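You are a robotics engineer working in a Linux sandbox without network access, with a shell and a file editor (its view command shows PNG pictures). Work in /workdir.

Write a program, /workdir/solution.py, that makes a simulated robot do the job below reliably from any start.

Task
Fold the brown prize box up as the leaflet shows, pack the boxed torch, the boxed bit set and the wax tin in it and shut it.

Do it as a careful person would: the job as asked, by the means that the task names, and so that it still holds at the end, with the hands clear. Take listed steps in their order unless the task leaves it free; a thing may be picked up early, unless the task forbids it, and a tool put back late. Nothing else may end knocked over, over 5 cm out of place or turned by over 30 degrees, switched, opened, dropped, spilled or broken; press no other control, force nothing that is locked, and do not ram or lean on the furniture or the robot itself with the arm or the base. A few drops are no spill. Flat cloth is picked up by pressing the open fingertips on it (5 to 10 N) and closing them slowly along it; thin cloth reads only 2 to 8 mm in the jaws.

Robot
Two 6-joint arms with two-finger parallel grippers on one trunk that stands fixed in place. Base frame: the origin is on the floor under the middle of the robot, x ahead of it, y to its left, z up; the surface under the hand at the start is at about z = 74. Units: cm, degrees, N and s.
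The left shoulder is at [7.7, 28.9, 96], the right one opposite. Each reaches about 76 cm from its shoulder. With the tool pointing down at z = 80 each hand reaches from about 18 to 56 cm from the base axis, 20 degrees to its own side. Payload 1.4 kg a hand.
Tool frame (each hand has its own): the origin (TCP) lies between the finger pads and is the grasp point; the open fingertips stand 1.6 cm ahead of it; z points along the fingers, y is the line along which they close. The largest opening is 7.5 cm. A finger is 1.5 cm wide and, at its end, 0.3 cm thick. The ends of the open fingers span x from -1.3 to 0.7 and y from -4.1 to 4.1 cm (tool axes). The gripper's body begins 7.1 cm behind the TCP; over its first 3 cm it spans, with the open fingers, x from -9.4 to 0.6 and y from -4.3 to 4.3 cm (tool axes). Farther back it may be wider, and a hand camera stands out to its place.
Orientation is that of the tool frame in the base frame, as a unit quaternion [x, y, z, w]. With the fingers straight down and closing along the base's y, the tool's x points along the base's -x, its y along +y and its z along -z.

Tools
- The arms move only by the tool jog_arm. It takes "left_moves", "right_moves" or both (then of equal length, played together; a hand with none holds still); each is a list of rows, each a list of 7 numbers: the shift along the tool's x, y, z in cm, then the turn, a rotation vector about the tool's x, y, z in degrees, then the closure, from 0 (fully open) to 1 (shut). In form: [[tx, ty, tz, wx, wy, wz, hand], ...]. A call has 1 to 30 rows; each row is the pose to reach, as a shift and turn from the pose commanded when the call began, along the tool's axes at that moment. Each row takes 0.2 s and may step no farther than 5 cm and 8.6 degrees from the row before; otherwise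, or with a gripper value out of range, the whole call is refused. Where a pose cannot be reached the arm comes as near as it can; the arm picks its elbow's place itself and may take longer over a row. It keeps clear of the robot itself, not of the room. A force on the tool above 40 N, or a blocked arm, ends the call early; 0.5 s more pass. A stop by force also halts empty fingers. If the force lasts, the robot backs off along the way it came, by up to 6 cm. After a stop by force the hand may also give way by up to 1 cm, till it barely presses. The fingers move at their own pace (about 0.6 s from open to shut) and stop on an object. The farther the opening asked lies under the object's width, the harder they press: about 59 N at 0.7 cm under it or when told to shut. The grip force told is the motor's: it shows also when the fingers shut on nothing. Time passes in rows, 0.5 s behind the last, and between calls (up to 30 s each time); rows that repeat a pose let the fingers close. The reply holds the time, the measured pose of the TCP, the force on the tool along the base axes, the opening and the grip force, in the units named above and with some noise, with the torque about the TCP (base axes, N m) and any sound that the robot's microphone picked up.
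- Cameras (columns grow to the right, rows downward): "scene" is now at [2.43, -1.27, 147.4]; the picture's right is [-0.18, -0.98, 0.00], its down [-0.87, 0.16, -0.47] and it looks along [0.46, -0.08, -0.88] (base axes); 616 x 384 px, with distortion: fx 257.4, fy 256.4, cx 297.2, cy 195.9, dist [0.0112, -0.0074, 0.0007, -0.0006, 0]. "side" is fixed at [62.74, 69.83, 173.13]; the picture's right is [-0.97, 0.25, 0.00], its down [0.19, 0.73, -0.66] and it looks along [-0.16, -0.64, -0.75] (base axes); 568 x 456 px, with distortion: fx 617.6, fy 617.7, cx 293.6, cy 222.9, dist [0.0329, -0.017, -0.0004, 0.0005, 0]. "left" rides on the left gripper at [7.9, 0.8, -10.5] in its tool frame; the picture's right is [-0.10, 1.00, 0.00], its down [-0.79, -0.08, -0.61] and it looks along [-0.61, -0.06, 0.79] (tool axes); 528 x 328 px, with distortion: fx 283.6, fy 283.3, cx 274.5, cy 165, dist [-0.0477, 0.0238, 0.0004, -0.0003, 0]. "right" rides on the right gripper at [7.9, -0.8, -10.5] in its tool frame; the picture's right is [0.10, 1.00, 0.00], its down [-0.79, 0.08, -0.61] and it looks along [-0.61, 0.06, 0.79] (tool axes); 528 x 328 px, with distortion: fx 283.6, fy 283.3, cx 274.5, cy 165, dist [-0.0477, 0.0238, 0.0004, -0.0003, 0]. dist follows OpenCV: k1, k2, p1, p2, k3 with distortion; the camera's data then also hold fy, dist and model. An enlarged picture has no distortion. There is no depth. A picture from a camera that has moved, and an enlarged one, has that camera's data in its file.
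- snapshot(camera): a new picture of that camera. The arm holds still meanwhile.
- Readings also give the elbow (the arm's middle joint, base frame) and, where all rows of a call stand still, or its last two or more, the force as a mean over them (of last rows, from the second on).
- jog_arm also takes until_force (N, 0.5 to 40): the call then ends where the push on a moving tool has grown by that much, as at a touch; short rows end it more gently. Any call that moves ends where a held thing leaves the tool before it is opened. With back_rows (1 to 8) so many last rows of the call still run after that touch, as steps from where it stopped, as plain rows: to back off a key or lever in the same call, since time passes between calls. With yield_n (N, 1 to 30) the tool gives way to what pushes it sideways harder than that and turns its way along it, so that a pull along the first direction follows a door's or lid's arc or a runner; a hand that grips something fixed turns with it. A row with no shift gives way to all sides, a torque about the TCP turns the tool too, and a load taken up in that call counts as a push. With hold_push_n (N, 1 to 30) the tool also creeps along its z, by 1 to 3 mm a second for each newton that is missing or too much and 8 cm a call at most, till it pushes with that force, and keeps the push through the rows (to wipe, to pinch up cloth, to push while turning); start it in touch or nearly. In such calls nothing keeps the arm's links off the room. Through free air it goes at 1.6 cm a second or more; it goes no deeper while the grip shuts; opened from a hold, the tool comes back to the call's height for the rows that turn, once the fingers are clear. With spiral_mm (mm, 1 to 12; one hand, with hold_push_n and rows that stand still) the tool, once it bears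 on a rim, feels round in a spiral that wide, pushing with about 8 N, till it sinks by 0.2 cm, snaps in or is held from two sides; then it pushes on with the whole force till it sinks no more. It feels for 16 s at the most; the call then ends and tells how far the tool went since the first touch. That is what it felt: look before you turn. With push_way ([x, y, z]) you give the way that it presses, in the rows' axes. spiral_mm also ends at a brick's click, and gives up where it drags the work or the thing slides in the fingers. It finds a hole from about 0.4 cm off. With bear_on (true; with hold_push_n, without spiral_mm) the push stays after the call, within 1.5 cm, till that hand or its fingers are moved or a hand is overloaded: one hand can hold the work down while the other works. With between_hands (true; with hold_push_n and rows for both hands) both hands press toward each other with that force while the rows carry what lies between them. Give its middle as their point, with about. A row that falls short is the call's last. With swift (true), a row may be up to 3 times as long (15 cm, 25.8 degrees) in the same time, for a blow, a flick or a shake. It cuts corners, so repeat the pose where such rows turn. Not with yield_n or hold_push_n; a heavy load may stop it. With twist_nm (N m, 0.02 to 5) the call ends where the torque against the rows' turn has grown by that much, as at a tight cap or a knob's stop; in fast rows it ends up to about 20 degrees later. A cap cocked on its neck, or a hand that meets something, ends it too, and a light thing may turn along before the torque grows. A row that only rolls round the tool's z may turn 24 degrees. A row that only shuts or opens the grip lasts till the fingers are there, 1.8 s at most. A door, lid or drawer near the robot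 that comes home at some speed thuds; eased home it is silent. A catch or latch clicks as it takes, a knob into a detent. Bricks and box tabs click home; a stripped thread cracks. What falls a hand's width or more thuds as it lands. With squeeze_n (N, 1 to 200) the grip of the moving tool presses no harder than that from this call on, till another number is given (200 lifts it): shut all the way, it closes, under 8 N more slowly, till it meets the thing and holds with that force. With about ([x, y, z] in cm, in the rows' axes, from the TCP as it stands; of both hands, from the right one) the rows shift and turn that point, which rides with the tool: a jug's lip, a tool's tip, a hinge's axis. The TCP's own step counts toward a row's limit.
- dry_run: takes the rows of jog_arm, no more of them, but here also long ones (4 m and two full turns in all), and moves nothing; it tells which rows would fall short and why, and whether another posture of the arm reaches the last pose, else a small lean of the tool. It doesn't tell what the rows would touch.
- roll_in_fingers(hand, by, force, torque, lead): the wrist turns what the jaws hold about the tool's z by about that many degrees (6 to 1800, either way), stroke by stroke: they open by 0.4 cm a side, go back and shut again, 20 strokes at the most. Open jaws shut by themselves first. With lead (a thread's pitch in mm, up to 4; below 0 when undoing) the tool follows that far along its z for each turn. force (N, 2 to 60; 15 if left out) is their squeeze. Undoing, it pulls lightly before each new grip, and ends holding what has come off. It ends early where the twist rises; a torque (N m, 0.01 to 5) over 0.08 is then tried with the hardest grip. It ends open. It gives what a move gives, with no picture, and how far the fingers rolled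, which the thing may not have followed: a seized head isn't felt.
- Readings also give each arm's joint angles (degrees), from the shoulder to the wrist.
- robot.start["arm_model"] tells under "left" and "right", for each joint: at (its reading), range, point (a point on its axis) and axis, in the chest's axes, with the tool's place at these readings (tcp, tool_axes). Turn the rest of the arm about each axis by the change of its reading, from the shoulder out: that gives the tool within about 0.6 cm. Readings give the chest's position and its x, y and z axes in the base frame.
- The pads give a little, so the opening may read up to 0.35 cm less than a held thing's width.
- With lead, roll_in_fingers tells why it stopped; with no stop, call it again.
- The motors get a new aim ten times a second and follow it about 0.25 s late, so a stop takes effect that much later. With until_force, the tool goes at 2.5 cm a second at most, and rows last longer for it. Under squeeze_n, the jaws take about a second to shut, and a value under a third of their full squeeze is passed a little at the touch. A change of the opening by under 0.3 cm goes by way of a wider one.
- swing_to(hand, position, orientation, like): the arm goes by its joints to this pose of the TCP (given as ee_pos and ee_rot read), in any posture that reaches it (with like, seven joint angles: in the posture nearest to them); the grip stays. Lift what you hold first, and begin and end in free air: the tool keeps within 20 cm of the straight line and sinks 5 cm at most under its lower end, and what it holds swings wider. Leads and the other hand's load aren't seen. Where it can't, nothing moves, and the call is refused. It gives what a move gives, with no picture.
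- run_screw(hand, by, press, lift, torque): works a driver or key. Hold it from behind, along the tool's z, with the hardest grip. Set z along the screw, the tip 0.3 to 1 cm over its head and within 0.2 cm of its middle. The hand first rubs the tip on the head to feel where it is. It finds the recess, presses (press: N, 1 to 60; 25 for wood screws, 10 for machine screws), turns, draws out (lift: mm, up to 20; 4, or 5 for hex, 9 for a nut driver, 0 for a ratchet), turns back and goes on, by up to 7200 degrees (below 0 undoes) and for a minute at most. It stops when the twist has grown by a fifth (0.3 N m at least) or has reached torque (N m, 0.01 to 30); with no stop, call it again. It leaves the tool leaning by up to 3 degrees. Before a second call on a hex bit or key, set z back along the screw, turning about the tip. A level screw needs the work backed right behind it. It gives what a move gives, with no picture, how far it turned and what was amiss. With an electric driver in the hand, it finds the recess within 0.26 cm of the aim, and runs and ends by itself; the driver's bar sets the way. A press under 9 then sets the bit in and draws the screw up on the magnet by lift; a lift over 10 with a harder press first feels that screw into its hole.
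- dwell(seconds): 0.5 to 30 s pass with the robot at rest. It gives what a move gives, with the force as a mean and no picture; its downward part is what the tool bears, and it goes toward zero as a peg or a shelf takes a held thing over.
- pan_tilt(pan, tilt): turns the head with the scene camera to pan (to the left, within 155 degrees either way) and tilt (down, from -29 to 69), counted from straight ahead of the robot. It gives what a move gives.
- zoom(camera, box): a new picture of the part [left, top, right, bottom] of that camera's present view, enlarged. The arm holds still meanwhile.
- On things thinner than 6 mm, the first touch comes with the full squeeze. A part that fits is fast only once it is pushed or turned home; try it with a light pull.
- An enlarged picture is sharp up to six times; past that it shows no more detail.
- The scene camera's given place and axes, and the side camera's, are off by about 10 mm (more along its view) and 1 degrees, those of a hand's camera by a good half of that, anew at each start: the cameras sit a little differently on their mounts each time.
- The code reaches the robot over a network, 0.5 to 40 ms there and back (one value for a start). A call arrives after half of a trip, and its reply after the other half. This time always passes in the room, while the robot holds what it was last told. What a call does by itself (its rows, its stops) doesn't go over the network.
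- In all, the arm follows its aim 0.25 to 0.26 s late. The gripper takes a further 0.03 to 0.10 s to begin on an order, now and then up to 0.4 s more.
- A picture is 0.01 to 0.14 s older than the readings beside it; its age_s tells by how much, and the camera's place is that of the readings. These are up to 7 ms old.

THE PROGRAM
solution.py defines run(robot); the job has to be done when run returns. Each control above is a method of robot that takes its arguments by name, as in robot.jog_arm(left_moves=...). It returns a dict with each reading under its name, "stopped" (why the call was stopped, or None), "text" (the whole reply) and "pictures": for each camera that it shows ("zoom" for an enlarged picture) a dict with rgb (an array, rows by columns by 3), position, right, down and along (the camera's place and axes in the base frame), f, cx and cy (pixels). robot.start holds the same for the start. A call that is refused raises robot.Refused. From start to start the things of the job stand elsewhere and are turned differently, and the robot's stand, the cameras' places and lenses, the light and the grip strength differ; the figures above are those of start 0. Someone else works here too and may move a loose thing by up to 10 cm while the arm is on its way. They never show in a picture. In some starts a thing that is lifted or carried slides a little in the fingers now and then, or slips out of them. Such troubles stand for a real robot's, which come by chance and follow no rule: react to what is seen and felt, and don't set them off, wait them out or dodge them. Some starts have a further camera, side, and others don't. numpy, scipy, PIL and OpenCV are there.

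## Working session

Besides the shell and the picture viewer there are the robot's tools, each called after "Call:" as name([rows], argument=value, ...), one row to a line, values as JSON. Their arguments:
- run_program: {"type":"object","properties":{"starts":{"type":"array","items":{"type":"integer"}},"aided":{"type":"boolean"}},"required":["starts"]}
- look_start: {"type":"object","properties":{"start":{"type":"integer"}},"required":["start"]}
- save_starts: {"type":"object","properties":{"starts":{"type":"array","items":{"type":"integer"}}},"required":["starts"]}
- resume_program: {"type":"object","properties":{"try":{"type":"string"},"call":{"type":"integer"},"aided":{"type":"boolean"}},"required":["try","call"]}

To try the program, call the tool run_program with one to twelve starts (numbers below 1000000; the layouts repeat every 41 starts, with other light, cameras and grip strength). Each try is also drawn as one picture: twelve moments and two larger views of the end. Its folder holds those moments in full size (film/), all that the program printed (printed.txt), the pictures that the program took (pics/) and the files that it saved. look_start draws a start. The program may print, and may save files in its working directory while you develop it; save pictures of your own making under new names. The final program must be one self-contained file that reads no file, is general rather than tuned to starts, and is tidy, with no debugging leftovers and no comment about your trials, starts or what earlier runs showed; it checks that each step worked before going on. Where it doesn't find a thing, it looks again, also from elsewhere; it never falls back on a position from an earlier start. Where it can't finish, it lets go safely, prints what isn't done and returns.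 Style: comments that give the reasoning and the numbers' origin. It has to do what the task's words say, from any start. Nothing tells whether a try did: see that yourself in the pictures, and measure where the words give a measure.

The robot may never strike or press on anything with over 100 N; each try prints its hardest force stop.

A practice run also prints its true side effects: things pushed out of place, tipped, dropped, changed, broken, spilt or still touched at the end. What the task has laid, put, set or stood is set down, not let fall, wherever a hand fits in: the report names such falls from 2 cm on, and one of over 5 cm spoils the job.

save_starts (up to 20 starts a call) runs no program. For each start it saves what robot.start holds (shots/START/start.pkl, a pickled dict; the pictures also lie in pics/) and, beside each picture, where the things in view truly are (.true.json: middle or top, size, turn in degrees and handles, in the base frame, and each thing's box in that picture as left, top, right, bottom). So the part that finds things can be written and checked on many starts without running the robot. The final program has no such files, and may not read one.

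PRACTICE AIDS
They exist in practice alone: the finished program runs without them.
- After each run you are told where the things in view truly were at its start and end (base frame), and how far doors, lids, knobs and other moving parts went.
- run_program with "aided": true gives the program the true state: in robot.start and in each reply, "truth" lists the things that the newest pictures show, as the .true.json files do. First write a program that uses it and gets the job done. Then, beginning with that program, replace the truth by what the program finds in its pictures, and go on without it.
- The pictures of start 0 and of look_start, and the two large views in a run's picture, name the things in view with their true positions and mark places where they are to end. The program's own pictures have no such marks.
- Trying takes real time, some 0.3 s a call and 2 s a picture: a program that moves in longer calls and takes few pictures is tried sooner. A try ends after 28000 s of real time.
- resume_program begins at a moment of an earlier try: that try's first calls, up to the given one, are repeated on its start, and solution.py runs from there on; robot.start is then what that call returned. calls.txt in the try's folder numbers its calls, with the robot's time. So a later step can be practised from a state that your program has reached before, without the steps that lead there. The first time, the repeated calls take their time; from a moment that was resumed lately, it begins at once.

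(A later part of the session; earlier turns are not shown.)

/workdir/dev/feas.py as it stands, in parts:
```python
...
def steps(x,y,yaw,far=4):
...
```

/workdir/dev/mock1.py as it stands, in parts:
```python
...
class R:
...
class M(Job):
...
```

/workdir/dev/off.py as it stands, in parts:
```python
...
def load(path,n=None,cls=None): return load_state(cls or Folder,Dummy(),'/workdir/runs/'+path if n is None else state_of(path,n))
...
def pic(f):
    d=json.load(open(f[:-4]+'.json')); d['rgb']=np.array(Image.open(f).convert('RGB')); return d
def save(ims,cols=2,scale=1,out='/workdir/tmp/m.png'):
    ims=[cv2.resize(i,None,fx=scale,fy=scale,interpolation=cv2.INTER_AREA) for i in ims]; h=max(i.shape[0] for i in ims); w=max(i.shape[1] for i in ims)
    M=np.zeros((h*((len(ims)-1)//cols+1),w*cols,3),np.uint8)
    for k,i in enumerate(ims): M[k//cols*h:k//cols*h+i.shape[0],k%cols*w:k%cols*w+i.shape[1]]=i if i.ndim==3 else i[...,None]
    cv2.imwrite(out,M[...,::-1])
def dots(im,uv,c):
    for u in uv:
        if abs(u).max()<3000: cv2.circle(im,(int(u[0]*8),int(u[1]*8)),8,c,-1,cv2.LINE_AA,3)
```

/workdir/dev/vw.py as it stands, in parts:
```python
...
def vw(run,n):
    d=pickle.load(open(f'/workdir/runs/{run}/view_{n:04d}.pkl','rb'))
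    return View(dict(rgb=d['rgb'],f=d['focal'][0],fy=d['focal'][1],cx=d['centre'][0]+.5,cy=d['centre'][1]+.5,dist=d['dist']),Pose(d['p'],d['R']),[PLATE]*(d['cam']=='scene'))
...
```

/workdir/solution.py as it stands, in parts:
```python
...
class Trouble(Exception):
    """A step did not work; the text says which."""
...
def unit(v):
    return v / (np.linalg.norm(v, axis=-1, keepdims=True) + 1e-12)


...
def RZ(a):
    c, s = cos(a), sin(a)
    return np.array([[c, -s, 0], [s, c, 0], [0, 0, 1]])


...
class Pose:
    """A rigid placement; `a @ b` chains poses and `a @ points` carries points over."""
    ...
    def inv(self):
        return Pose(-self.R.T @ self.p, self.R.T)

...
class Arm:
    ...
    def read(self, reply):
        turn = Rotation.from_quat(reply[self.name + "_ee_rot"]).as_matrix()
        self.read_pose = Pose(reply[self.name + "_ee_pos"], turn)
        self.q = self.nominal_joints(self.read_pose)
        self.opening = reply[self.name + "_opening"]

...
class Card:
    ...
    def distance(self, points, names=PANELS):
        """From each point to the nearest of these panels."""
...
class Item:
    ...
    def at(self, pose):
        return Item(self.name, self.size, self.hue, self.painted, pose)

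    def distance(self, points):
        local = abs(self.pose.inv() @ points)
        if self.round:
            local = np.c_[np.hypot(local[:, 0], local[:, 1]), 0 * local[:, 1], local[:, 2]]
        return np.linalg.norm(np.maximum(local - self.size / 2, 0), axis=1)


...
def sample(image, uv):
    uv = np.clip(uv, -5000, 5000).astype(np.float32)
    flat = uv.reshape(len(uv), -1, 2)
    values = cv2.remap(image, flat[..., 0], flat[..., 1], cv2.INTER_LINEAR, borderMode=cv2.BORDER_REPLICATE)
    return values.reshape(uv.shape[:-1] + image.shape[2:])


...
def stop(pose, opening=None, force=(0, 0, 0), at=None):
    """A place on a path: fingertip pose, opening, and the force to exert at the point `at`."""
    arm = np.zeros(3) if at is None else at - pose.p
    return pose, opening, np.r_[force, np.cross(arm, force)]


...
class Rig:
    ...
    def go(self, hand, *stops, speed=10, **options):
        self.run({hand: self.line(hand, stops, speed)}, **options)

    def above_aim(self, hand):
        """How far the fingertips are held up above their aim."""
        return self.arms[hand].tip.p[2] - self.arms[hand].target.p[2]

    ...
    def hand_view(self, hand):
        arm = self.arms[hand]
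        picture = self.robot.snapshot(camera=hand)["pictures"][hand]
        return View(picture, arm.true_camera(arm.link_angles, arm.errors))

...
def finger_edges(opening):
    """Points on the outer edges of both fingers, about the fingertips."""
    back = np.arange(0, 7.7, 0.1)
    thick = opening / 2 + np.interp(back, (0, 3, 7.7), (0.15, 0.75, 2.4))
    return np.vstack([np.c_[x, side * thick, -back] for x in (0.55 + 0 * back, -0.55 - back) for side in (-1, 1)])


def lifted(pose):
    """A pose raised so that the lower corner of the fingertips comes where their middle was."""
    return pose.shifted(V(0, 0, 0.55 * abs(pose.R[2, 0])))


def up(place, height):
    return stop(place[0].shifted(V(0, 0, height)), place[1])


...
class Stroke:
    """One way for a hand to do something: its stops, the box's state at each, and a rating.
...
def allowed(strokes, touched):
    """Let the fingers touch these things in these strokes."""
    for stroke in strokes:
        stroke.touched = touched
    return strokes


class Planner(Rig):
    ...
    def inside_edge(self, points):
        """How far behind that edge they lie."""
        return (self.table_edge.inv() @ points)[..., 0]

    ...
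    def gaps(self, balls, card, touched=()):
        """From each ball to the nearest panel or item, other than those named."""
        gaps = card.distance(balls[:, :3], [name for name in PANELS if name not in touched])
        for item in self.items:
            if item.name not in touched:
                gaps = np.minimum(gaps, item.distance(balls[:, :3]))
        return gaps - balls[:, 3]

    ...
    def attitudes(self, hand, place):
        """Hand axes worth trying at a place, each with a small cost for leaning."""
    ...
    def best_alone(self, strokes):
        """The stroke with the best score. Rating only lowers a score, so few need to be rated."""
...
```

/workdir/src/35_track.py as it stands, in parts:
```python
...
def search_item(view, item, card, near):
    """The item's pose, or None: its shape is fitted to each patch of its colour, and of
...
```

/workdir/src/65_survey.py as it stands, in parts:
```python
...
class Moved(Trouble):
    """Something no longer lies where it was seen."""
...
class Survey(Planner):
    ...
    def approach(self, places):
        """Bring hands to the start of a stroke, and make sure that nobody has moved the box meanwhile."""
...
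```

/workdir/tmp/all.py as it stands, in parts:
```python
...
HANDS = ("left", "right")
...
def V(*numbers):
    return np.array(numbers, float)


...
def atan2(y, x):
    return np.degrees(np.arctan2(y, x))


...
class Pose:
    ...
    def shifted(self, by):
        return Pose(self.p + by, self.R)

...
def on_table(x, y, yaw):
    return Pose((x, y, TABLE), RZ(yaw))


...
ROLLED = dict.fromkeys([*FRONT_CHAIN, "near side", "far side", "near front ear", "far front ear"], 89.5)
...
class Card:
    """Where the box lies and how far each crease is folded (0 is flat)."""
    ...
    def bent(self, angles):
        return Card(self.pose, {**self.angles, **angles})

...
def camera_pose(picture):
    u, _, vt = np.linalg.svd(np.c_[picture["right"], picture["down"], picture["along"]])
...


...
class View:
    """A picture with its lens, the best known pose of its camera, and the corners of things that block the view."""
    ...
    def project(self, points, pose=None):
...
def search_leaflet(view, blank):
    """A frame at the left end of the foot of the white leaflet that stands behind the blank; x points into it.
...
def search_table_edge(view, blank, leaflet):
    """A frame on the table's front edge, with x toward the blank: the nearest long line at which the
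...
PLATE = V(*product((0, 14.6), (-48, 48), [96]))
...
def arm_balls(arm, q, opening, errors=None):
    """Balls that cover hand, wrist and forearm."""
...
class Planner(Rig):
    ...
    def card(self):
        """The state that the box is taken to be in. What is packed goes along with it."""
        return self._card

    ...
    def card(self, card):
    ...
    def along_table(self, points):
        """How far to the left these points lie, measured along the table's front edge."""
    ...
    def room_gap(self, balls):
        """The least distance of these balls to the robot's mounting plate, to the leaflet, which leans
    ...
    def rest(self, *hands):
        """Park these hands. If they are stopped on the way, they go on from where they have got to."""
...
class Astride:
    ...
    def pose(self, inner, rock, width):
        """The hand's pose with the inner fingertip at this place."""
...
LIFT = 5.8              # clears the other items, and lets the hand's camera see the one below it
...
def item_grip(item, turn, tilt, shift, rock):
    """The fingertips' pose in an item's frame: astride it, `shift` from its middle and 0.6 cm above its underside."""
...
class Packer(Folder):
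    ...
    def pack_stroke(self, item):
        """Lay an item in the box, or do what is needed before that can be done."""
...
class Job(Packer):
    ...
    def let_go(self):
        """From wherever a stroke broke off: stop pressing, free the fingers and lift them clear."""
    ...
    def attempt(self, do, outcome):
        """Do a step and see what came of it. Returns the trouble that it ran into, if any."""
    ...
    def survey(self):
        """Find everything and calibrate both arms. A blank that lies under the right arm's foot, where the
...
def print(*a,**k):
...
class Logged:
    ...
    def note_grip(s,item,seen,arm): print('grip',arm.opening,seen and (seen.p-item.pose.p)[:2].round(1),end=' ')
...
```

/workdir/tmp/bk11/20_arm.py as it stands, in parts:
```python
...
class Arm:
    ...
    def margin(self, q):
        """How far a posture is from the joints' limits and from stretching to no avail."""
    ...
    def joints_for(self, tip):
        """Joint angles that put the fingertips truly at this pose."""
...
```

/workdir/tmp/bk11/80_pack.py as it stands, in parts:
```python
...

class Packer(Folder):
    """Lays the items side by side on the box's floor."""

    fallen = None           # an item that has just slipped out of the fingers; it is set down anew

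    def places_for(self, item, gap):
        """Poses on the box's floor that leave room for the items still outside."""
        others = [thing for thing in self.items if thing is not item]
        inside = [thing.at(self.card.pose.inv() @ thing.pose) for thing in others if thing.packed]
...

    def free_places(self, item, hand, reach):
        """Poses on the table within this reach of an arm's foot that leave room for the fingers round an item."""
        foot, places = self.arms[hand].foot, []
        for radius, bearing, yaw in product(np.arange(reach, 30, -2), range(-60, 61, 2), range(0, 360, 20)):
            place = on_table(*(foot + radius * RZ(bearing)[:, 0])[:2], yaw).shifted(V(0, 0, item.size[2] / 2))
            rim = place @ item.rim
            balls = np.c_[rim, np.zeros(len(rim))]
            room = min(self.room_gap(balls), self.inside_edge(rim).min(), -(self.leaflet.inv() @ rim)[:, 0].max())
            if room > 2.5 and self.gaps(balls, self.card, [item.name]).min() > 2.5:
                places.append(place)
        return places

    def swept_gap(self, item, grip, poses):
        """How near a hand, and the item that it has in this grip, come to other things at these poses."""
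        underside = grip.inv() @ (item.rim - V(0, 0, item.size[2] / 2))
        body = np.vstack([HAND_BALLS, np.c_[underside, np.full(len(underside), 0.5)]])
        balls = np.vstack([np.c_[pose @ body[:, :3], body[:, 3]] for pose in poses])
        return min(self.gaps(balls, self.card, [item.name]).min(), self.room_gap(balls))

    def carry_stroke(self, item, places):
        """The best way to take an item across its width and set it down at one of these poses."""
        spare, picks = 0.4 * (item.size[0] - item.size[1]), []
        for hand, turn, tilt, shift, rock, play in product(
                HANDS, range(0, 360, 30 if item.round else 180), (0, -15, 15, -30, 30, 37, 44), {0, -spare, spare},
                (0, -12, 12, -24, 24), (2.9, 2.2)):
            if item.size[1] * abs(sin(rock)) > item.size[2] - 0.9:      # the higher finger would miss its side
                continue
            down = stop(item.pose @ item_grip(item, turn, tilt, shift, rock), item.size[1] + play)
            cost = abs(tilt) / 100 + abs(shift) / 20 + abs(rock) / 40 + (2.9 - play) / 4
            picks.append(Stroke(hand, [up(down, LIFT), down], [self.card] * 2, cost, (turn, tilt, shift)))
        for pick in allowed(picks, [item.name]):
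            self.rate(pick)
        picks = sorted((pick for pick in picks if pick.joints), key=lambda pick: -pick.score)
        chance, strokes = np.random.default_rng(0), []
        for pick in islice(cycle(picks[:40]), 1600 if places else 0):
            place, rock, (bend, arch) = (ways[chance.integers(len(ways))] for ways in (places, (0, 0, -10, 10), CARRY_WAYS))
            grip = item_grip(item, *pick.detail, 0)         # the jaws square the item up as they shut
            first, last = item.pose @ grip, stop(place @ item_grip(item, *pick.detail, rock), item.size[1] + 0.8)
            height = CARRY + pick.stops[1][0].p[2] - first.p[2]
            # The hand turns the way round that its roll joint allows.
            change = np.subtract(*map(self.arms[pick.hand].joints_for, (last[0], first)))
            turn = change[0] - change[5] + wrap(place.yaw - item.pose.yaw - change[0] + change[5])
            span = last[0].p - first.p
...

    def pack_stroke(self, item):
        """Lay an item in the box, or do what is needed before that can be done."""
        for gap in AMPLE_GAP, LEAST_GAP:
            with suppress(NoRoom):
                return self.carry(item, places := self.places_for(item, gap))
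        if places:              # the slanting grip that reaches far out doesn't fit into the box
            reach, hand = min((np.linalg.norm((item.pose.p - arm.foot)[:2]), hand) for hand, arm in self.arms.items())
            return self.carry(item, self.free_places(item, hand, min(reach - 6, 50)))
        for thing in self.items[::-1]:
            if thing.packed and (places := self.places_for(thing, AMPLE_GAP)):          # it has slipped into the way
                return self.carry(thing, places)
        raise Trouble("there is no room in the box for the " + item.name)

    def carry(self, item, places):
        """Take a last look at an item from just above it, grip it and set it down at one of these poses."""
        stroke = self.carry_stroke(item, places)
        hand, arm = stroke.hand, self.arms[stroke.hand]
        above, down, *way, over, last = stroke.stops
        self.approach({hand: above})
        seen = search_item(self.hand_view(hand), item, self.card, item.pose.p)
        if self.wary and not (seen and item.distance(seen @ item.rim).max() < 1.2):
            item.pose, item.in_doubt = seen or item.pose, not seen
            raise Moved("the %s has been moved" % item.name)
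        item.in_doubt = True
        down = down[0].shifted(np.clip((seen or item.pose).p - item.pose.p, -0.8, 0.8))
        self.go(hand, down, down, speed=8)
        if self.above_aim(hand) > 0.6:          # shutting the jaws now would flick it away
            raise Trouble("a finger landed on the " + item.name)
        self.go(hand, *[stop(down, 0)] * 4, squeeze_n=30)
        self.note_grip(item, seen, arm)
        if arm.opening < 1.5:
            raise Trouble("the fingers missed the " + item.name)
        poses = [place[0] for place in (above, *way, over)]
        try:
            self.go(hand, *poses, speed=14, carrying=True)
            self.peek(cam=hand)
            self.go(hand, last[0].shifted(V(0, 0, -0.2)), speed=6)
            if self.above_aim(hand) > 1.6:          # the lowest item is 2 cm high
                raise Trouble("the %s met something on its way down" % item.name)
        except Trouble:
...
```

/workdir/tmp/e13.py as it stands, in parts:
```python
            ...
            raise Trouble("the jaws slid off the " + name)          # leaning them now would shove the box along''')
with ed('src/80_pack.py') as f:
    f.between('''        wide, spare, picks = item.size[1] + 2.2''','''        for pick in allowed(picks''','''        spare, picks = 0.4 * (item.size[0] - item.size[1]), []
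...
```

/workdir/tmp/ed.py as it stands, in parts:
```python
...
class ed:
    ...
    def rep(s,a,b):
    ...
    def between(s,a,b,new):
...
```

```bash
cd /workdir && cat dev/vw.py; cat > tmp/n1.py <<'E'
import sys;sys.path.insert(0,'/workdir/dev')
from mock1 import *
import builtins
ANG={**ROLLED,'back wall':50,'lid':5,'near back ear':86,'far back ear':86,'near wing':76,'far wing':76,'lid flap':77}
CASE={37:((33.2,-7.5,10),[(58.9,8.6,-113),(41.7,17,82),(34.6,23.6,0)]),39:((41,-4.5,11),[(43.7,-9,-169),(65.9,17.9,63),(47.9,9.3,0)])}
def make(n):
    j=M(R(n)); j.log=''; j.survey()
    p=pic(f'/workdir/runs/099_start{n}/pics/005_scene.png'); view=View(p,camera_pose(p),[PLATE])
    l=search_leaflet(view,j.card.pose); j.mockleaf=j.leaflet; j.leaflet=l
    j.card=Card(on_table(*CASE[n][0])).bent(ANG)
    for i,c in zip(j.items,CASE[n][1]): i.pose=on_table(*c).shifted(V(0,0,i.size[2]/2)); i.packed=c[1]<0
    j.wary=False
    return j
if __name__=='__main__':
  for n,k in (37,0),(39,1):
    j=make(n); it=j.items[k]; builtins.print(n,j.leaflet.p,j.leaflet.yaw,j.mockleaf.p,j.mockleaf.yaw,j.clutter)
    rated=[]; r=j.rate
    def rate(s): r(s); rated.append(s)
    j.rate=rate; t=time.time()
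    try: j.pack_stroke(it); builtins.print('ok',j.log)
    except Trouble as e: builtins.print(e)
    builtins.print(len(rated),[(s.hand,s.detail,round(s.score,2)) for s in rated if s.joints and len(s.stops)==2][:10],time.time()-t)
    a=j.arms['left']
    for turn in 0,180:
      for tilt in (-30,-15,0,15,30,44):
        builtins.print(turn,tilt,[ (round(a.margin(a.joints_for(P:=it.pose@item_grip(it,turn,tilt,0,rock)))),round(a.margin(a.joints_for(P.shifted(V(0,0,LIFT))))),round(j.room_gap(arm_balls(a,a.joints_for(P),6)))) for rock in (-36,-24,-12,0,12,24,36)])
E
OMP_NUM_THREADS=1 timeout 200 python tmp/n1.py; grep -n "def margin" -B1 -A8 src/20_arm.py; grep -n "def joints_for" -A32 src/20_arm.py;  grep -n "def joint_margin" -B6 -A8 src/20_arm.py
```

```text
import sys;sys.path.insert(0,'/workdir/dev')
from off import *
def vw(run,n):
    d=pickle.load(open(f'/workdir/runs/{run}/view_{n:04d}.pkl','rb'))
    return View(dict(rgb=d['rgb'],f=d['focal'][0],fy=d['focal'][1],cx=d['centre'][0]+.5,cy=d['centre'][1]+.5,dist=d['dist']),Pose(d['p'],d['R']),[PLATE]*(d['cam']=='scene'))
def st(run,n): return dec(pickle.load(open(f'/workdir/runs/{run}/states.pkl','rb'))[n]['state'])
def show(run,n,m):
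    v=vw(run,n); s=st(run,m); M=BoxMatch(v,s['_card'].pose.p,s['table_edge']); mask=filled(M.brown.shape,silhouettes(v.project,s['_card']).values())
    im=v.rgb.copy(); im[(mask>0)&(M.brown<-.5)]=(255,0,0); im[(mask==0)&(M.brown>.5)]=(0,0,255); im[(mask>0)&(M.brown==0)]//=2; return im
if __name__=='__main__': save([show('095_start21',141,142),show('095_start21',70,71),show('095_start9',132,133),show('095_start9',53,53)],2,0.9,'/workdir/tmp/o.png')
37 [61.48 11.01 74.  ] -6.999999999999999 [58.13  0.2  74.  ] 0.0 -6.56081893383713
no hand can get there
3810 [('left', (0, 0, 0), -inf), ('left', (0, 0, 0), -inf), ('left', (0, 0, 0), np.float64(-0.57)), ('left', (0, 0, 0), np.float64(-0.58)), ('left', (0, 0, np.float64(2.6400000000000006)), np.float64(-0.29)), ('left', (0, 0, np.float64(2.6400000000000006)), np.float64(-0.27)), ('left', (0, 0, np.float64(2.6400000000000006)), np.float64(-0.22)), ('left', (0, 0, np.float64(2.6400000000000006)), np.float64(-0.23)), ('left', (0, 0, np.float64(-2.6400000000000006)), -inf), ('left', (0, 0, np.float64(-2.6400000000000006)), -inf)] 13.69310474395752
0 -30 [(-26, -31, 3), (-17, -22, 3), (-10, -12, 4), (-10, -10, 3), (-10, -10, 1), (23, 21, 0), (43, 43, 0)]
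0 -15 [(-25, -30, 3), (-15, -20, 2), (-10, -10, 1), (-10, -10, 0), (-4, -10, -1), (38, 37, 0), (38, 38, 1)]
0 0 [(-25, -29, 4), (-15, -20, 3), (-10, -10, 2), (-10, -10, 1), (16, 6, 0), (33, 33, 0), (33, 33, 1)]
0 15 [(-25, -30, 5), (-15, -20, 4), (-10, -10, 3), (-10, -10, 2), (19, 9, 0), (28, 28, 0), (28, 28, 1)]
0 30 [(-26, -31, 6), (-17, -22, 5), (-10, -12, 4), (-10, -10, 3), (12, -3, 0), (23, 23, 0), (23, 23, 1)]
0 44 [(-28, -33, 7), (-19, -24, 6), (-10, -15, 5), (-10, -10, 4), (-10, -10, 0), (16, 16, 0), (16, 16, 1)]
180 -30 [(41, 41, 1), (29, 27, 0), (-10, -10, 1), (-10, -10, 4), (-10, -11, 6), (-16, -21, 7), (-26, -30, 7)]
180 -15 [(36, 36, 1), (36, 36, 0), (6, -10, -1), (-10, -10, 3), (-10, -10, 5), (-15, -20, 5), (-25, -30, 6)]
180 0 [(31, 31, 0), (31, 31, 0), (17, 9, -1), (-10, -10, 2), (-10, -10, 4), (-15, -20, 4), (-25, -29, 5)]
180 15 [(26, 26, 1), (26, 26, 0), (18, 8, -1), (-10, -10, 2), (-10, -11, 3), (-16, -21, 4), (-25, -30, 4)]
180 30 [(21, 21, 1), (20, 20, 0), (7, -10, -1), (-10, -10, 1), (-10, -13, 2), (-17, -22, 3), (-27, -32, 3)]
180 44 [(13, 13, 1), (13, 13, 0), (-10, -10, 1), (-10, -10, 1), (-11, -16, 1), (-20, -25, 2), (-29, -34, 2)]
39 [67.95 -1.92 74.  ] -4.2985653049793224e-16 [68.38 -4.1  74.  ] 0.0 -1.7062984207253393
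no hand can get there
1512 [] 1.655564308166504
0 -30 [(24, 24, 5), (23, 23, 5), (-10, -10, 5), (-10, -10, 3), (-10, -10, 1), (-10, -15, 0), (-20, -25, 1)]
0 -15 [(20, 20, 5), (20, 20, 5), (-10, -10, 5), (-10, -10, 3), (-10, -10, 2), (-12, -17, 0), (-22, -27, 0)]
0 0 [(16, 16, 2), (16, 16, 3), (-10, -10, 4), (-10, -10, 3), (-10, -10, 2), (-15, -19, 1), (-25, -29, 0)]
0 15 [(11, 11, 2), (10, 8, 2), (-10, -10, 2), (-10, -10, 2), (-10, -13, 2), (-18, -23, 1), (-27, -32, 0)]
0 30 [(2, 2, 0), (-10, -10, 1), (-10, -10, 1), (-10, -10, 1), (-13, -18, 1), (-22, -27, 1), (-31, -35, 1)]
0 44 [(-11, -11, -1), (-11, -11, -1), (-10, -10, -1), (-11, -16, -2), (-20, -24, -1), (-28, -32, -1), (-35, -39, 0)]
180 -30 [(-29, -34, -2), (-21, -25, -2), (-12, -17, -2), (-11, -11, -2), (-11, -11, -2), (-11, -11, -3), (-10, -10, -3)]
180 -15 [(-26, -31, -1), (-17, -22, -1), (-10, -12, 0), (-10, -10, 0), (-10, -10, 0), (-11, -11, 0), (17, 14, -1)]
180 0 [(-24, -28, 0), (-14, -19, 1), (-10, -10, 1), (-10, -10, 1), (-10, -10, 0), (8, -8, 1), (40, 38, 0)]
180 15 [(-22, -27, 1), (-12, -16, 1), (-10, -10, 1), (-10, -10, 2), (-10, -10, 2), (28, 23, 2), (43, 43, 1)]
180 30 [(-20, -25, 0), (-10, -14, 1), (-10, -10, 2), (-10, -10, 3), (-10, -10, 3), (36, 32, 3), (39, 39, 2)]
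180 44 [(-19, -24, 0), (-10, -13, 1), (-10, -10, 2), (-10, -10, 3), (-10, -10, 4), (37, 34, 4), (37, 37, 4)]
120-
121:    def margin(self, q):
122-        """How far a posture is from the joints' limits and from stretching to no avail."""
123-        return min(joint_margin(q), q[2] - FOREARM_BEND - 1.15 * self.least_bend(q, self.errors))
124-
125-    def true_tcp(self, q, errors):
126-        q = q + errors[:6] + self.sag(q)
127-        overturn = self.least_bend(q, errors) ** 2 / max(q[2] - FOREARM_BEND, 8)
128-        return self.stand(errors) @ self.links(q, self.stretch(overturn, errors))[2]
129-
136:    def joints_for(self, tip):
137-        """Joint angles that put the fingertips truly at this pose."""
138-        tcp = self.stand(self.errors).inv() @ tip @ TIP.inv()
139-        q = self.nominal_joints(tcp)
140-        half = (q[2] - FOREARM_BEND) ** 2 / 2           # bend and overturn add up in squares
141-        overturn = np.sqrt(half - np.sqrt(max(half ** 2 - self.least_bend(q, self.errors) ** 4, 0)))
142-        q = self.nominal_joints(tcp.shifted(self.links(q)[2].p - self.links(q, self.stretch(overturn, self.errors))[2].p))
143-        return q - self.errors[:6] - self.sag(q - self.errors[:6])
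144-
145-    @property
146-    def link_angles(self):
147-        return self.q - PLAY * self.heading
148-
149-    @property
150-    def tip(self):
151-        """Where the fingertips truly are."""
152-        return self.tip_at(self.link_angles)
153-
154-    @property
155-    def target(self):
156-        """Where the fingertips are meant to be."""
157-        return self.tip_at(self.aim)
158-
159-    def levers(self, q):
160-        """Joint torques (N m) per unit of force (N) and of torque (N cm) at the fingertips."""
161-        joints, yaw_axis, tcp = self.links(q + self.errors[:6])
162-        across = RZ(q[0])[:, 1]
163-        axes = np.array([V(0, 0, 1), across, across, across, yaw_axis, tcp.R[:, 2]])
164-        origins = np.vstack([self.foot, joints, joints[3]])
165-        return np.c_[np.cross(axes, tcp @ TIP.p - origins), axes] / 100
166-
167-    def strain(self, q, push):
168-        """How far the command must lie beyond q for this push. It is kept within 12 cm and
21-STIFFNESS = np.radians([80, 80, 80, 10, 10, 10])
22-# Spread of what the calibration finds: joint zeros, shift and tilt of the arm's foot,
23-# shift and turn of the camera on the hand, and errors of the two long links.
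24-ARM_SPREAD = np.r_[1, 1, 1, 4, 3, 3, 2, 1, 0.5, 0.5, 1.5, [0.5] * 3, [0.4] * 3, 0.15, 0.15]
25-
26-
27:def joint_margin(q):
28-    return min((q - JOINT_RANGE[:, 0]).min(), (JOINT_RANGE[:, 1] - q).min())
29-
30-
31-def in_range(q):
32-    return np.clip(q, JOINT_RANGE[:, 0] + 2, JOINT_RANGE[:, 1] - 2)
33-
34-
35-class Arm:
```

```bash
cd /workdir && grep -n "^def search_leaflet" -B8 -A36 src/*.py | cut -d- -f3-; grep -n "def look_round" -A40 src/65_survey.py | cut -d- -f2-; head -12 runs/099_start37/calls.txt | cut -c1-120; cat > tmp/n2.py <<'E'
import sys;sys.path.insert(0,'/workdir/dev')
from off import *
import builtins
B={30:(38.4,-25.5,-25),31:(48.3,-18.1,-8),32:(39.6,-9.7,-3),33:(54,-11.4,-26),34:(50.8,-19.3,-21),35:(32.5,-1.4,5),36:(38.4,-8.4,14),37:(41.8,-12.8,-1),38:(50.2,-19,15),39:(50.2,-17.1,-14),40:(36.2,-15.3,-3)}
ims=[]
for n,b in B.items():
    f=sorted(glob.glob(f'/workdir/runs/099_start{n}/pics/*_scene.png'))[1:3]
    for g in f[::-1]:
        p=pic(g); view=View(p,camera_pose(p),[PLATE]); l=search_leaflet(view,on_table(*b)); e=search_table_edge(view,on_table(*b),l)
        builtins.print(n,g[-13:-10],l.p[:2].round(1),round(l.yaw),e.p[:2].round(1),round(e.yaw),end=' | ')
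    builtins.print()
    im=view.rgb.copy(); dots(im,view.project(l@V(*[(0,-y,0) for y in range(0,40)],*[(0.4*z,0,z) for z in range(20)])),(255,0,0)); ims.append(im[:260,120:520])
save(ims,4,0.8)
E
OMP_NUM_THREADS=1 timeout 200 python tmp/n2.py
```

```text
    """How much brighter the table's level is just beyond each line x = offset of a frame than
    just before it, at these places along the line and in each colour. Thin dark lines don't count."""
    def brightest(reach):
        points = V(*product(offsets, along, [0]))[:, None] + np.outer(reach, V(1, 0, 0))
        return np.log(sample(view.smooth, view.project(frame @ points)).max(1) + 20)
    return (brightest((0.4, 0.8, 1.2)) - brightest((-0.4, -1.0, -1.6))).reshape(len(offsets), len(along), 3)


src/35_track.py:167:def search_leaflet(view, blank):
    """A frame at the left end of the foot of the white leaflet that stands behind the blank; x points into it.
    It is found by a stretch of 24 cm, the nearer the better, since another leaflet stands farther along."""
    offsets, along, best = np.arange(12, 38, 0.4), np.arange(-30, 48, 2), (-1, None)
    for turn in range(-44, 45, 2):
        frame = blank @ Pose((0, -6, 0), RZ(turn))
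        stretches = sliding_window_view(steps_across(view, frame, offsets, along).min(2), 13, axis=1)
        scores = np.percentile(stretches, 20, axis=2) * 0.98 ** abs(along[6:-6])
        if scores.max() > best[0]:
            offset, start = np.unravel_index(scores.argmax(), scores.shape)
            best = scores.max(), frame @ Pose((offsets[offset], along[start + 6], 0))
    foot, along = best[1], np.arange(-10, 32)
    steps = steps_across(view, foot, (-0.8, 0, 0.8), along).min(2).max(0)
    return foot @ Pose((0, along[np.cumsum((steps > np.median(steps[:20]) / 2) - 0.5).argmax()] + 1, 0))


def search_table_edge(view, blank, leaflet):
    """A frame on the table's front edge, with x toward the blank: the nearest long line at which the
    blue-grey top begins. The edge of the arms' plate looks alike, so lines that run with the leaflet count more."""
    offsets, along, turns = np.arange(-5, -35, -0.4), np.arange(-30, 56, 2), np.arange(-45, 46)
    frames = [on_table(*blank.p[:2], leaflet.yaw + turn) for turn in turns]
    scores = V(*[np.clip(steps_across(view, frame, offsets, along)[..., 2], -0.25, 0.25).mean(1) for frame in frames])
    scores *= np.outer(np.where(abs(turns) < 12, 1, 0.6), 0.97 ** -offsets)
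    turn, offset = np.unravel_index(scores.argmax(), scores.shape)
    return frames[turn] @ Pose((offsets[offset], 0, 0))
63:    def look_round(self):
        """Find the blank and calibrate the head camera on it, then find the things round it and the items."""
        self.run({hand: self.through(hand, [arm.parked], FULL_OPENING) for hand, arm in self.arms.items()})
        self.head_fix = Pose()
        blank = self.find_box([Card(on_table(40, 0, 0))], range(-180, 180, 4), 80)
        self.pan = atan2(*blank.p[1::-1]) / 2
        self.face(self.pan)
        view = self.head_view(Card(blank).corners, 6)
        fix = view.locate(blank, (2, 2), (24, 12, 6, 3, 3))[0] @ view.pose.inv()
        # All is measured against the blank from here on. The search gave its turn only roughly.
        untwist = Pose(blank.p, RZ(-fix.yaw)) @ Pose(-blank.p)
        self.card, self.head_fix = Card(untwist @ blank), untwist @ fix
        wide = self.head_view()
        self.leaflet = search_leaflet(wide, self.card.pose)
        self.table_edge = search_table_edge(wide, self.card.pose, self.leaflet)
        # Toward the right, only the room round the parked arm and the blank is known to be free.
        span = self.along_table(self.card.corners)
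        self.wall, self.clutter = min(self.along_table(self.arms["right"].foot) - 17, span.min() - 5), span.max()
        self.items = [item.at(self.card.pose) for item in ITEMS]
        self.find_items(wide)
        for arm in self.arms.values():          # at a table that stands askew, a parked hand must not shade the box
            arm.parked[0] = arm.side * (PARKED_TURN + max(arm.side * self.table_edge.yaw, 0))

    def calibration_tour(self, arm, count):
        """Postures over the blank that show it well and differ as much as possible."""
        lens, blank, options = self.lenses[arm.name], self.card.pose, []
        for a in self.chance.uniform(-1, 1, (4000, 6)):
            place = blank @ (V(0, -3, 13) + a[:3] * V(12, 20, 5))
            bearing = atan2(*(arm.foot - place)[1::-1])
            q = arm.joints_for(Pose(place, RZ(bearing) @ RX(40 * a[3]) @ tool(110 * a[4], 20 + 35 * a[5])))
            if joint_margin(q) < 8 or q[2] < 45:          # how far the arm may stretch is not known yet
                continue
            uv = lens.project(blank @ BLANK_POINTS, arm.true_camera(q, arm.errors))
            seen = lens.holds(uv, 25) & (uv[:, 1] < 0.62 * lens.rgb.shape[0])        # the fingers fill the rest
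            if min((abs(BLANK_NORMALS[seen, :2]) > 0.7).sum(0)) < 30:
                continue
            balls = arm_balls(arm, q, FULL_OPENING)
            height = (balls[:, 2] - balls[:, 3]).min() - TABLE
            if min(self.room_gap(balls), cart_gap(arm, q, FULL_OPENING) + 4, height) > 5.5:
                options.append(q)
        if len(options) < count:
1 2.2 s jog_arm
2 3.3 s pan_tilt
3 3.3 s snapshot
4 5.0 s pan_tilt
5 5.0 s snapshot
6 5.1 s zoom
7 5.1 s snapshot
8 12.0 s jog_arm
9 12.0 s snapshot
10 15.6 s jog_arm
11 15.6 s snapshot
12 18.4 s jog_arm
30 005 [60.6 -1. ] -5 [ 22.6 -25.8] 1 | 30 003 [61.6 -1.9] -7 [ 23.  -25.5] 0 | 
31 005 [64.4 -5.2] 6 [ 32.5 -18.1] 0 | 31 003 [64.8 -5.1] 6 [ 32.5 -18.1] 0 | 
32 005 [55.  10.8] 5 [22.2 -9.7] 0 | 32 003 [55.  10.8] 5 [22.2 -9.7] 0 | 
33 005 [70.1 14.6] -2 [ 31.8 -11.8] 1 | 33 003 [70.1 14.6] -2 [ 31.8 -11.8] 1 | 
34 005 [66.5  4.7] -5 [ 31.4 -19.3] 0 | 34 003 [66.5  4.7] -5 [ 32.2 -19.3] 0 | 
35 005 [51.3  7.3] -1 [19.1 -1.4] 0 | 35 003 [52.1  8.3] -1 [20.3 -1.6] 1 | 
36 005 [61.8 17. ] -2 [23.4 -8.1] -1 | 36 003 [61.  17.1] -2 [23.  -8.1] -1 | 
37 005 [61.5 11. ] -7 [ 24.  -12.8] 0 | 37 003 [60.3  1.1] -7 [ 24.  -12.8] 0 | 
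38 005 [67.5 10.1] 3 [ 33.6 -19. ] 0 | 38 003 [67.1 10.1] 3 [ 33.2 -18.7] -1 | 
39 005 [67.9 -1.9] 0 [ 32.8 -17.4] 1 | 39 003 [67.9 -1.9] 0 [ 32.8 -17.4] 1 | 
40 005 [61.7 -1.3] -7 [ 24.8 -15.5] 1 | 40 003 [61.7 -1.3] -7 [ 25.2 -15.5] 1 | 
```

View /workdir/tmp/m.png

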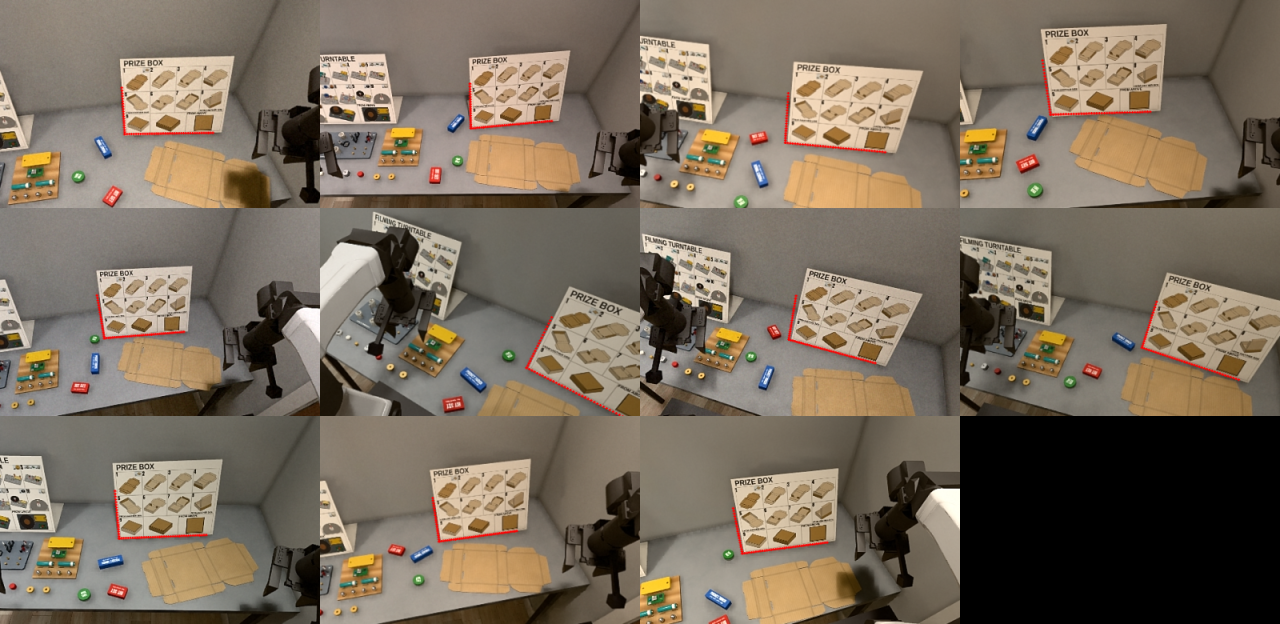

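```bash
cd /workdir && cp -r src tmp/bk12 && cp solution.py tmp/solution_099.py && PYTHONPATH=tmp python - <<'E'
from ed import ed
with ed('src/35_track.py') as f:
    f.rep('''    return foot @ Pose((0, along[np.cumsum((steps > np.median(steps[:20]) / 2) - 0.5).argmax()] + 1, 0))
''','''    # A strongly coloured item on this line may hide the foot, or its white label may pass for it.
    colours = sample(view.smooth, view.project(foot @ V(*product((-1.2, 0, 1.2), along, [0])))).reshape(3, -1, 3)
    votes = ((steps > np.median(steps[:20]) / 2) - 0.5) * (colours.min(2) > 0.55 * colours.max(2)).all(0)
    return foot @ Pose((0, along[np.cumsum(votes).argmax()] + 1, 0))
''')
with ed('src/80_pack.py') as f:
    f.rep('''class Packer(Folder):''','''def pushed(item, spot, push):
    """Where an item gets to when a fingertip takes this spot of its rim along.
    On average, the table's friction acts at 0.55 of its radius from its middle."""
    pose = item.pose
    for step in [push / 10] * 10:
        lever = pose.R @ spot
        turn = RZ(np.degrees(np.cross(lever, step)[2] / ((0.55 * item.radius) ** 2 + lever @ lever)))
        pose = Pose(pose.p + step + lever - turn @ lever, turn @ pose.R)
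    return item.at(pose)


class Packer(Folder):''')
    f.between('''    def free_places(self''','''    def swept_gap(''','''    def room_round(self, item):
        """The free table round an item."""
        rim = item.pose @ item.rim
        balls = np.c_[rim, np.zeros(len(rim))]
        return min(self.room_gap(balls), self.inside_edge(rim).min(), self.gaps(balls, self.card, [item.name]).min())

    def free_places(self, item, hand, reach):
        """Poses before the leaflet and within this reach of an arm's foot that leave room for the fingers."""
        foot, places = self.arms[hand].foot, []
        for radius, bearing, yaw in product(np.arange(reach, 30, -2), range(-60, 61, 2), range(0, 360, 20)):
            place = on_table(*(foot + radius * RZ(bearing)[:, 0])[:2], yaw).shifted(V(0, 0, item.size[2] / 2))
            if (self.leaflet.inv() @ place @ item.rim)[:, 0].max() < -2.5 and self.room_round(item.at(place)) > 2.5:
                places.append(place)
        return places

''')
    f.rep('''    def carry_stroke(self, item, places):
        """The best way to take an item across its width and set it down at one of these poses."""
''','''    def picks(self, item):
        """The ways to take an item across its width, the best first."""
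''')
    f.rep('''        picks = sorted((pick for pick in picks if pick.joints), key=lambda pick: -pick.score)
        chance, strokes = np.random.default_rng(0), []
        for pick in islice(cycle(picks[:40]), 1600 if places else 0):''','''        return sorted((pick for pick in picks if pick.balls is not None), key=lambda pick: -pick.score)

    def carry_stroke(self, item, places):
        """The best way to take an item and set it down at one of these poses."""
        chance, strokes = np.random.default_rng(0), []
        for pick in islice(cycle(self.picks(item)[:40]), 1600 if places else 0):''')
    f.rep('''            return self.carry(item, self.free_places(item, hand, min(reach - 6, 50)))
''','''            with suppress(NoRoom):
                return self.carry(item, self.free_places(item, hand, min(reach - 6, 50)))
            return self.nudge(item, hand)
''')
    f.rep('''    def pack_stroke(self''','''    def nudge(self, item, hand):
        """Push an item round with the shut fingertips until the jaws can take it. Far out, the hand
        has to lean, and then it can only grip what lies roughly along the arm."""
        strokes, edges = [], finger_edges(0)[::4]
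        for spot, length in product(item.rim[::2] if item.round else item.rim[4:], (3.5, 6)):       # not at a corner
            way = item.pose.R @ -unit(spot if item.round else np.trunc(2.01 * spot / item.size))
            moved = pushed(item, spot, length * way)
            if item.packed or self.room_round(moved) < 1.5 or not (picks := self.picks(moved)):
                continue
            touch = item.pose @ (spot + V(0, 0, 0.6 - item.size[2] / 2))         # low down, so that it doesn't tip
            for R, cost in self.attitudes(hand, touch - 2 * way):
                starts = (lifted(Pose(touch - back * way, R)) for back in np.arange(1, 5, 0.25))
                start = next((pose for pose in starts if item.distance(pose @ edges).min() > 0.9), None)
                low = (edges @ R.T)[edges @ R[2] < item.size[2] - 0.6]
                if start and np.ptp(np.cross(low, way)[:, 2]) < 2.2:        # a broad finger would keep it from turning
                    path = [stop(start.shifted(gone * way), 0) for gone in (0, length + 1, length)]
                    strokes.append(Stroke(hand, [up(path[0], LIFT), *path, up(path[-1], LIFT)], [self.card] * 5,
                                          cost + 2 / (len(picks) + 3)))
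        stroke = self.best_alone(allowed(strokes, [item.name]))
        above, down, *rest = stroke.stops
        self.come_down(hand, item, above, down)
        self.go(hand, *rest, speed=5)

    def pack_stroke(self''')
    f.between('''    def carry(self, item, places):''','''        if arm.opening < 1.5:
            raise Trouble("the fingers missed''','''    def come_down(self, hand, item, above, down):
        """Take a last look at an item from just above it, and lower the fingers beside it."""
        self.approach({hand: above})
        seen = search_item(self.hand_view(hand), item, self.card, item.pose.p)
        if self.wary and not (seen and item.distance(seen @ item.rim).max() < 1.2):
            item.pose, item.in_doubt = seen or item.pose, not seen
            raise Moved("the %s has been moved" % item.name)
        item.in_doubt = True
        down = down[0].shifted(np.clip((seen or item.pose).p - item.pose.p, -0.8, 0.8))
        self.go(hand, down, down, speed=8)
        self.note_grip(item, seen, self.arms[hand])
        if self.above_aim(hand) > 0.6:          # going on now would flick it away
            raise Trouble("a finger landed on the " + item.name)
        return down

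    def carry(self, item, places):
        """Grip an item and set it down at one of these poses."""
        stroke = self.carry_stroke(item, places)
        hand, arm = stroke.hand, self.arms[stroke.hand]
        above, down, *way, over, last = stroke.stops
        down = self.come_down(hand, item, above, down)
        self.go(hand, *[stop(down, 0)] * 4, squeeze_n=30)
''')
E
cat tmp/ed.py; grep -n "def swept_gap\|if arm.opening < 1.5" src/80_pack.py; grep -n "def find_items" -A32 src/65_survey.py | cut -d- -f2-; cat build.sh; ls dev; cat dev/x.py
sed -i "s/\[1:3\]/[1:4]/; s/,e.p\[:2\].round(1),round(e.yaw)//; s/; e=search_table_edge(view,on_table(\*b),l)//" tmp/n2.py
(OMP_NUM_THREADS=1 timeout 200 python tmp/n2.py; OMP_NUM_THREADS=1 timeout 100 python tmp/n1.py | grep -v "^0\|^180" | cut -c1-200) & 
cat > tmp/n3.py <<'E'
import sys;sys.path.insert(0,'/workdir/dev')
from vw import *
import builtins
old={}; exec(open('/workdir/tmp/solution_099.py').read(),old)
C=pickle.load(open('/workdir/tmp/wide.pkl','rb'))
builtins.print([round(float((search_leaflet(v:=vw(run,n),b:=on_table(x,y,yaw)).p-old['search_leaflet'](old['View'](dict(rgb=v.rgb,f=v.focal[0],fy=v.focal[1],cx=v.centre[0]+.5,cy=v.centre[1]+.5,dist=v.dist),old['Pose'](v.pose.p,v.pose.R)),old['on_table'](x,y,yaw)).p)[1])) for run,n,s,x,y,yaw in C])
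E
OMP_NUM_THREADS=1 timeout 200 python tmp/n3.py; wait
```

```text
"""usage: with ed('src/x.py') as f: f.rep(a,b); f.between(a,b,new)  -- failures are reported, the rest is still written"""
class ed:
    def __init__(s,p): s.p='/workdir/'+p; s.s=open(s.p).read()
    def __enter__(s): return s
    def __exit__(s,*a): open(s.p,'w').write(s.s)
    def rep(s,a,b):
        if a not in s.s: print('MISSING',s.p,a[:70])
        s.s=s.s.replace(a,b)
    def between(s,a,b,new):
        i=s.s.find(a); k=len(s.s) if b is None else s.s.find(b,i+1)
        if i<0 or k<0: print('MISSING',s.p,a[:50] if i<0 else b[:50]); open('/workdir/tmp/lost.txt','w').write(new); return
        s.s=s.s[:i]+new+s.s[k:]
71:    def swept_gap(self, item, grip, poses):
175:        if arm.opening < 1.5:
46:    def find_items(self, *views):
        """See where the items lie. One that the lid or an arm now hides is taken to lie where it did, unless
        there is a reason for doubt; the hand's camera looks for it before it is gripped."""
        def search(view):           # of an item that the picture's border cuts, the turn can't be told
            pose = search_item(view, item, self.card, item.pose.p)
            return pose if pose and view.holds(view.project(pose @ item.rim), view.scale(pose.p)).all() else None

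        for item in self.items:
            if pose := next(filter(None, map(search, views)), None):
                item.pose = pose
            elif item.in_doubt or item.packed:
                item.pose = self.seek(item.name, search)
            rim = item.pose @ item.rim
            item.packed, item.in_doubt = zone_gap(self.card.pose.inv() @ rim).min() > -0.8, False
            span = self.along_table(rim)            # there is room for a hand round each item
            self.wall, self.clutter = min(self.wall, span.min() - 12), max(self.clutter, span.max() + 3.5)

    def look_round(self):
        """Find the blank and calibrate the head camera on it, then find the things round it and the items."""
        self.run({hand: self.through(hand, [arm.parked], FULL_OPENING) for hand, arm in self.arms.items()})
        self.head_fix = Pose()
        blank = self.find_box([Card(on_table(40, 0, 0))], range(-180, 180, 4), 80)
        self.pan = atan2(*blank.p[1::-1]) / 2
        self.face(self.pan)
        view = self.head_view(Card(blank).corners, 6)
        fix = view.locate(blank, (2, 2), (24, 12, 6, 3, 3))[0] @ view.pose.inv()
        # All is measured against the blank from here on. The search gave its turn only roughly.
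        untwist = Pose(blank.p, RZ(-fix.yaw)) @ Pose(-blank.p)
        self.card, self.head_fix = Card(untwist @ blank), untwist @ fix
        wide = self.head_view()
        self.leaflet = search_leaflet(wide, self.card.pose)
        self.table_edge = search_table_edge(wide, self.card.pose, self.leaflet)
        # Toward the right, only the room round the parked arm and the blank is known to be free.
#!/bin/bash
# usage: build.sh [dev script]   (no argument: final program)
cd /workdir
if [ -z "$1" ]; then cat src/*.py | grep -vE '^\s*self\.(note[a-z_]*|peek)\(' > solution.py; else cat src/*.py dev/harness.py $1 > solution.py; fi
cal10.py
cal9.py
data.py
e1.py
e2.py
e3.py
e4.py
feas.py
feas2.py
feas3.py
harness.py
items1.py
kin.py
map2.py
mock0.py
mock1.py
mock2.py
mock3.py
mot0.py
off.py
s1.py
t1.py
t2.py
t3.py
t4.py
t5.py
t6.py
top.py
vis.py
vw.py
why.py
x.py
class Dev(Logged,Job): pass
def script(robot):
    if robot.start['time']>1:
        job=resume(Dev,robot); job.tries=Counter(); job.wary=False; job.summary=''; job.survey=lambda:None
    else: job=Dev(robot)
    try:
        job.survey(); vars(job).pop('survey',0); print('room',job.leaflet.p,job.leaflet.yaw,job.table_edge.p,job.table_edge.yaw,job.wall,job.clutter); job.work(); job.summary+=' DONE'
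    except (Trouble,robot.Refused) as e: job.summary+=' GAVE UP '+str(e); job.let_go()
    finally: builtins.print(job.summary)
MOST_TRIES=3
30 007 [61.6 -1.9] -7 | 30 005 [60.6 -1. ] -5 | 30 003 [61.6 -1.9] -7 | 
31 007 [64.4 -5.2] 6 | 31 005 [64.4 -5.2] 6 | 31 003 [64.8 -5.1] 6 | 
32 007 [55.  10.8] 5 | 32 005 [55.  10.8] 5 | 32 003 [55.  10.8] 5 | 
33 007 [70.1 14.6] -2 | 33 005 [70.1 14.6] -2 | 33 003 [70.1 14.6] -2 | 
34 007 [66.5  4.7] -5 | 34 005 [66.5  4.7] -5 | 34 003 [66.5  4.7] -5 | 
35 007 [51.3  7.3] -1 | 35 005 [51.3  7.3] -1 | 35 003 [52.1  8.3] -1 | 
36 007 [61.8 17. ] -2 | 36 005 [61.8 17. ] -2 | 36 003 [61.  17.1] -2 | 
37 007 [60.3  1.1] -7 | 37 005 [60.3  1.1] -7 | 37 003 [60.3  1.1] -7 | 
38 007 [66.5  8.6] 5 | 38 005 [67.5 10.1] 3 | 38 003 [67.1 10.1] 3 | 
39 007 [67.9 -1.9] 0 | 39 005 [67.9 -1.9] 0 | 39 003 [67.9 -1.9] 0 | 
40 007 [61.7 -1.3] -7 | 40 005 [61.7 -1.3] -7 | 40 003 [61.7 -1.3] -7 | 
[0, 0, 0, 0, 0, 0, 0, 0, 0, 0, 0, 0, 0, 0, 0, 0, 0, 0, 0, 0, 0, 0, 0, 0, 0, 0, 0, 0, -1, 0, 0, 0, 0, 0, 0, 0, 0, 0, 0]
37 [60.26  1.09 74.  ] -6.999999999999999 [58.13  0.2  74.  ] 0.0 -6.56081893383713
ok  cal call7/68
858 [('left', (0, 0, 0), np.float64(0.35)), ('left', (0, 0, 0), np.float64(0.17)), ('left', (0, 0, 0), 0.4), ('left', (0, 0, 0), 0.23), ('left', (0, 0, np.float64(2.6400000000000006)), np.float64(0.57
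39 [67.95 -1.92 74.  ] -4.2985653049793224e-16 [68.38 -4.1  74.  ] 0.0 -1.7062984207253393
ok  cal call8
10117 [('left', (0, 37, np.float64(0.9599999999999999)), np.float64(-0.39)), ('left', (0, 37, np.float64(0.9599999999999999)), np.float64(-0.57)), ('left', (0, 44, 0), -inf), ('left', (0, 44, 0), -inf
```

```bash
cd /workdir && cat > dev/x2.py <<'E'
class Dev(Logged,Job): pass
def script(robot):
    job=Dev(robot)
    try:
        job.survey(); builtins.print('leaflet',job.leaflet.p.round(1))
        item=max(job.items[:2],key=lambda i:np.linalg.norm((i.pose.p-job.arms['left'].foot)[:2]))
        def say(w): builtins.print(w,item.name,item.pose.p.round(1),round(item.pose.yaw),len(job.picks(item)))
        say('start'); b=job.best_alone
        def best(s):
            k=b(s); builtins.print(' stroke',[p[0].p.round(1).tolist() for p in k.stops[1:3]],k.stops[1][0].R[:,[0,2]].T.round(2).tolist()); return k
        job.best_alone=best
        say(job.attempt(lambda:job.nudge(item,'left'),{}))
        say(job.attempt(lambda:job.carry(item,job.free_places(item,'left',50)),{}))
    except (Trouble,robot.Refused) as e: job.summary+=' GAVE UP '+str(e); job.let_go()
    finally: builtins.print(job.summary)
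E
bash build.sh dev/x2.py
cat > tmp/n4.py <<'E'
from n1 import *
rng=np.random.default_rng(1)
for n in (39,37):
  base=make(n)
  for trial in range(14):
    j=make(n); k=trial%2; it=j.items[k]; foot=j.arms['left'].foot
    if n==39 and k==0: j.items[1].pose=on_table(38,16,0).shifted(V(0,0,1))
    it.packed=False
    while True:
        x,y=rng.uniform(56,70),rng.uniform(2,24); yaw=atan2(y-foot[1],x-foot[0])+90+rng.uniform(-45,45)
        it.pose=on_table(x,y,yaw).shifted(V(0,0,it.size[2]/2)); j.clutter=max(j.along_table(i.pose@i.rim).max()+3.5 for i in j.items)
        if j.room_round(it)>2 and np.hypot(x-foot[0],y-foot[1])<66 and x<j.leaflet.p[0]+4: break
    t=time.time(); j.log=''; go=j.go; nud=j.nudge; hist=[]
    def nudge(item,hand):
        b=j.best_alone; got=[]
        j.best_alone=lambda s:got.append(b(s)) or got[0]
        try: nud(item,hand)
        finally: j.best_alone=b
        a,c=got[0].stops[1][0].p,got[0].stops[2][0].p; rim=item.rim[4:]; w=unit(c-a); P=item.pose@rim
        spot=rim[(abs(np.cross(P-a,w)[:,2])*10+(P-a)@w).argmin()]; item.pose=pushed(item,spot,c-a-w).pose; j.log+='N(%.0f,%.0f,%.0f) '%(*item.pose.p[:2],item.pose.yaw)
    j.nudge=nudge
    for r in range(5):
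        j.demand=0 if r<2 else -2
        try: j.pack_stroke(it)
        except Trouble as e: j.log+='!'+str(e)[:9]
        j.rest(*HANDS)
        if it.packed: break
    builtins.print(n,it.name[-5:],'%.0f,%.0f,%.0f r%.0f'%(x,y,yaw,np.hypot(x-foot[0],y-foot[1])),j.log,it.packed,'%.0fs'%(time.time()-t),flush=True)
E
cd tmp && (OMP_NUM_THREADS=1 timeout 900 python n4.py > n4.log 2>&1 &)
```

```text
(no output)
```

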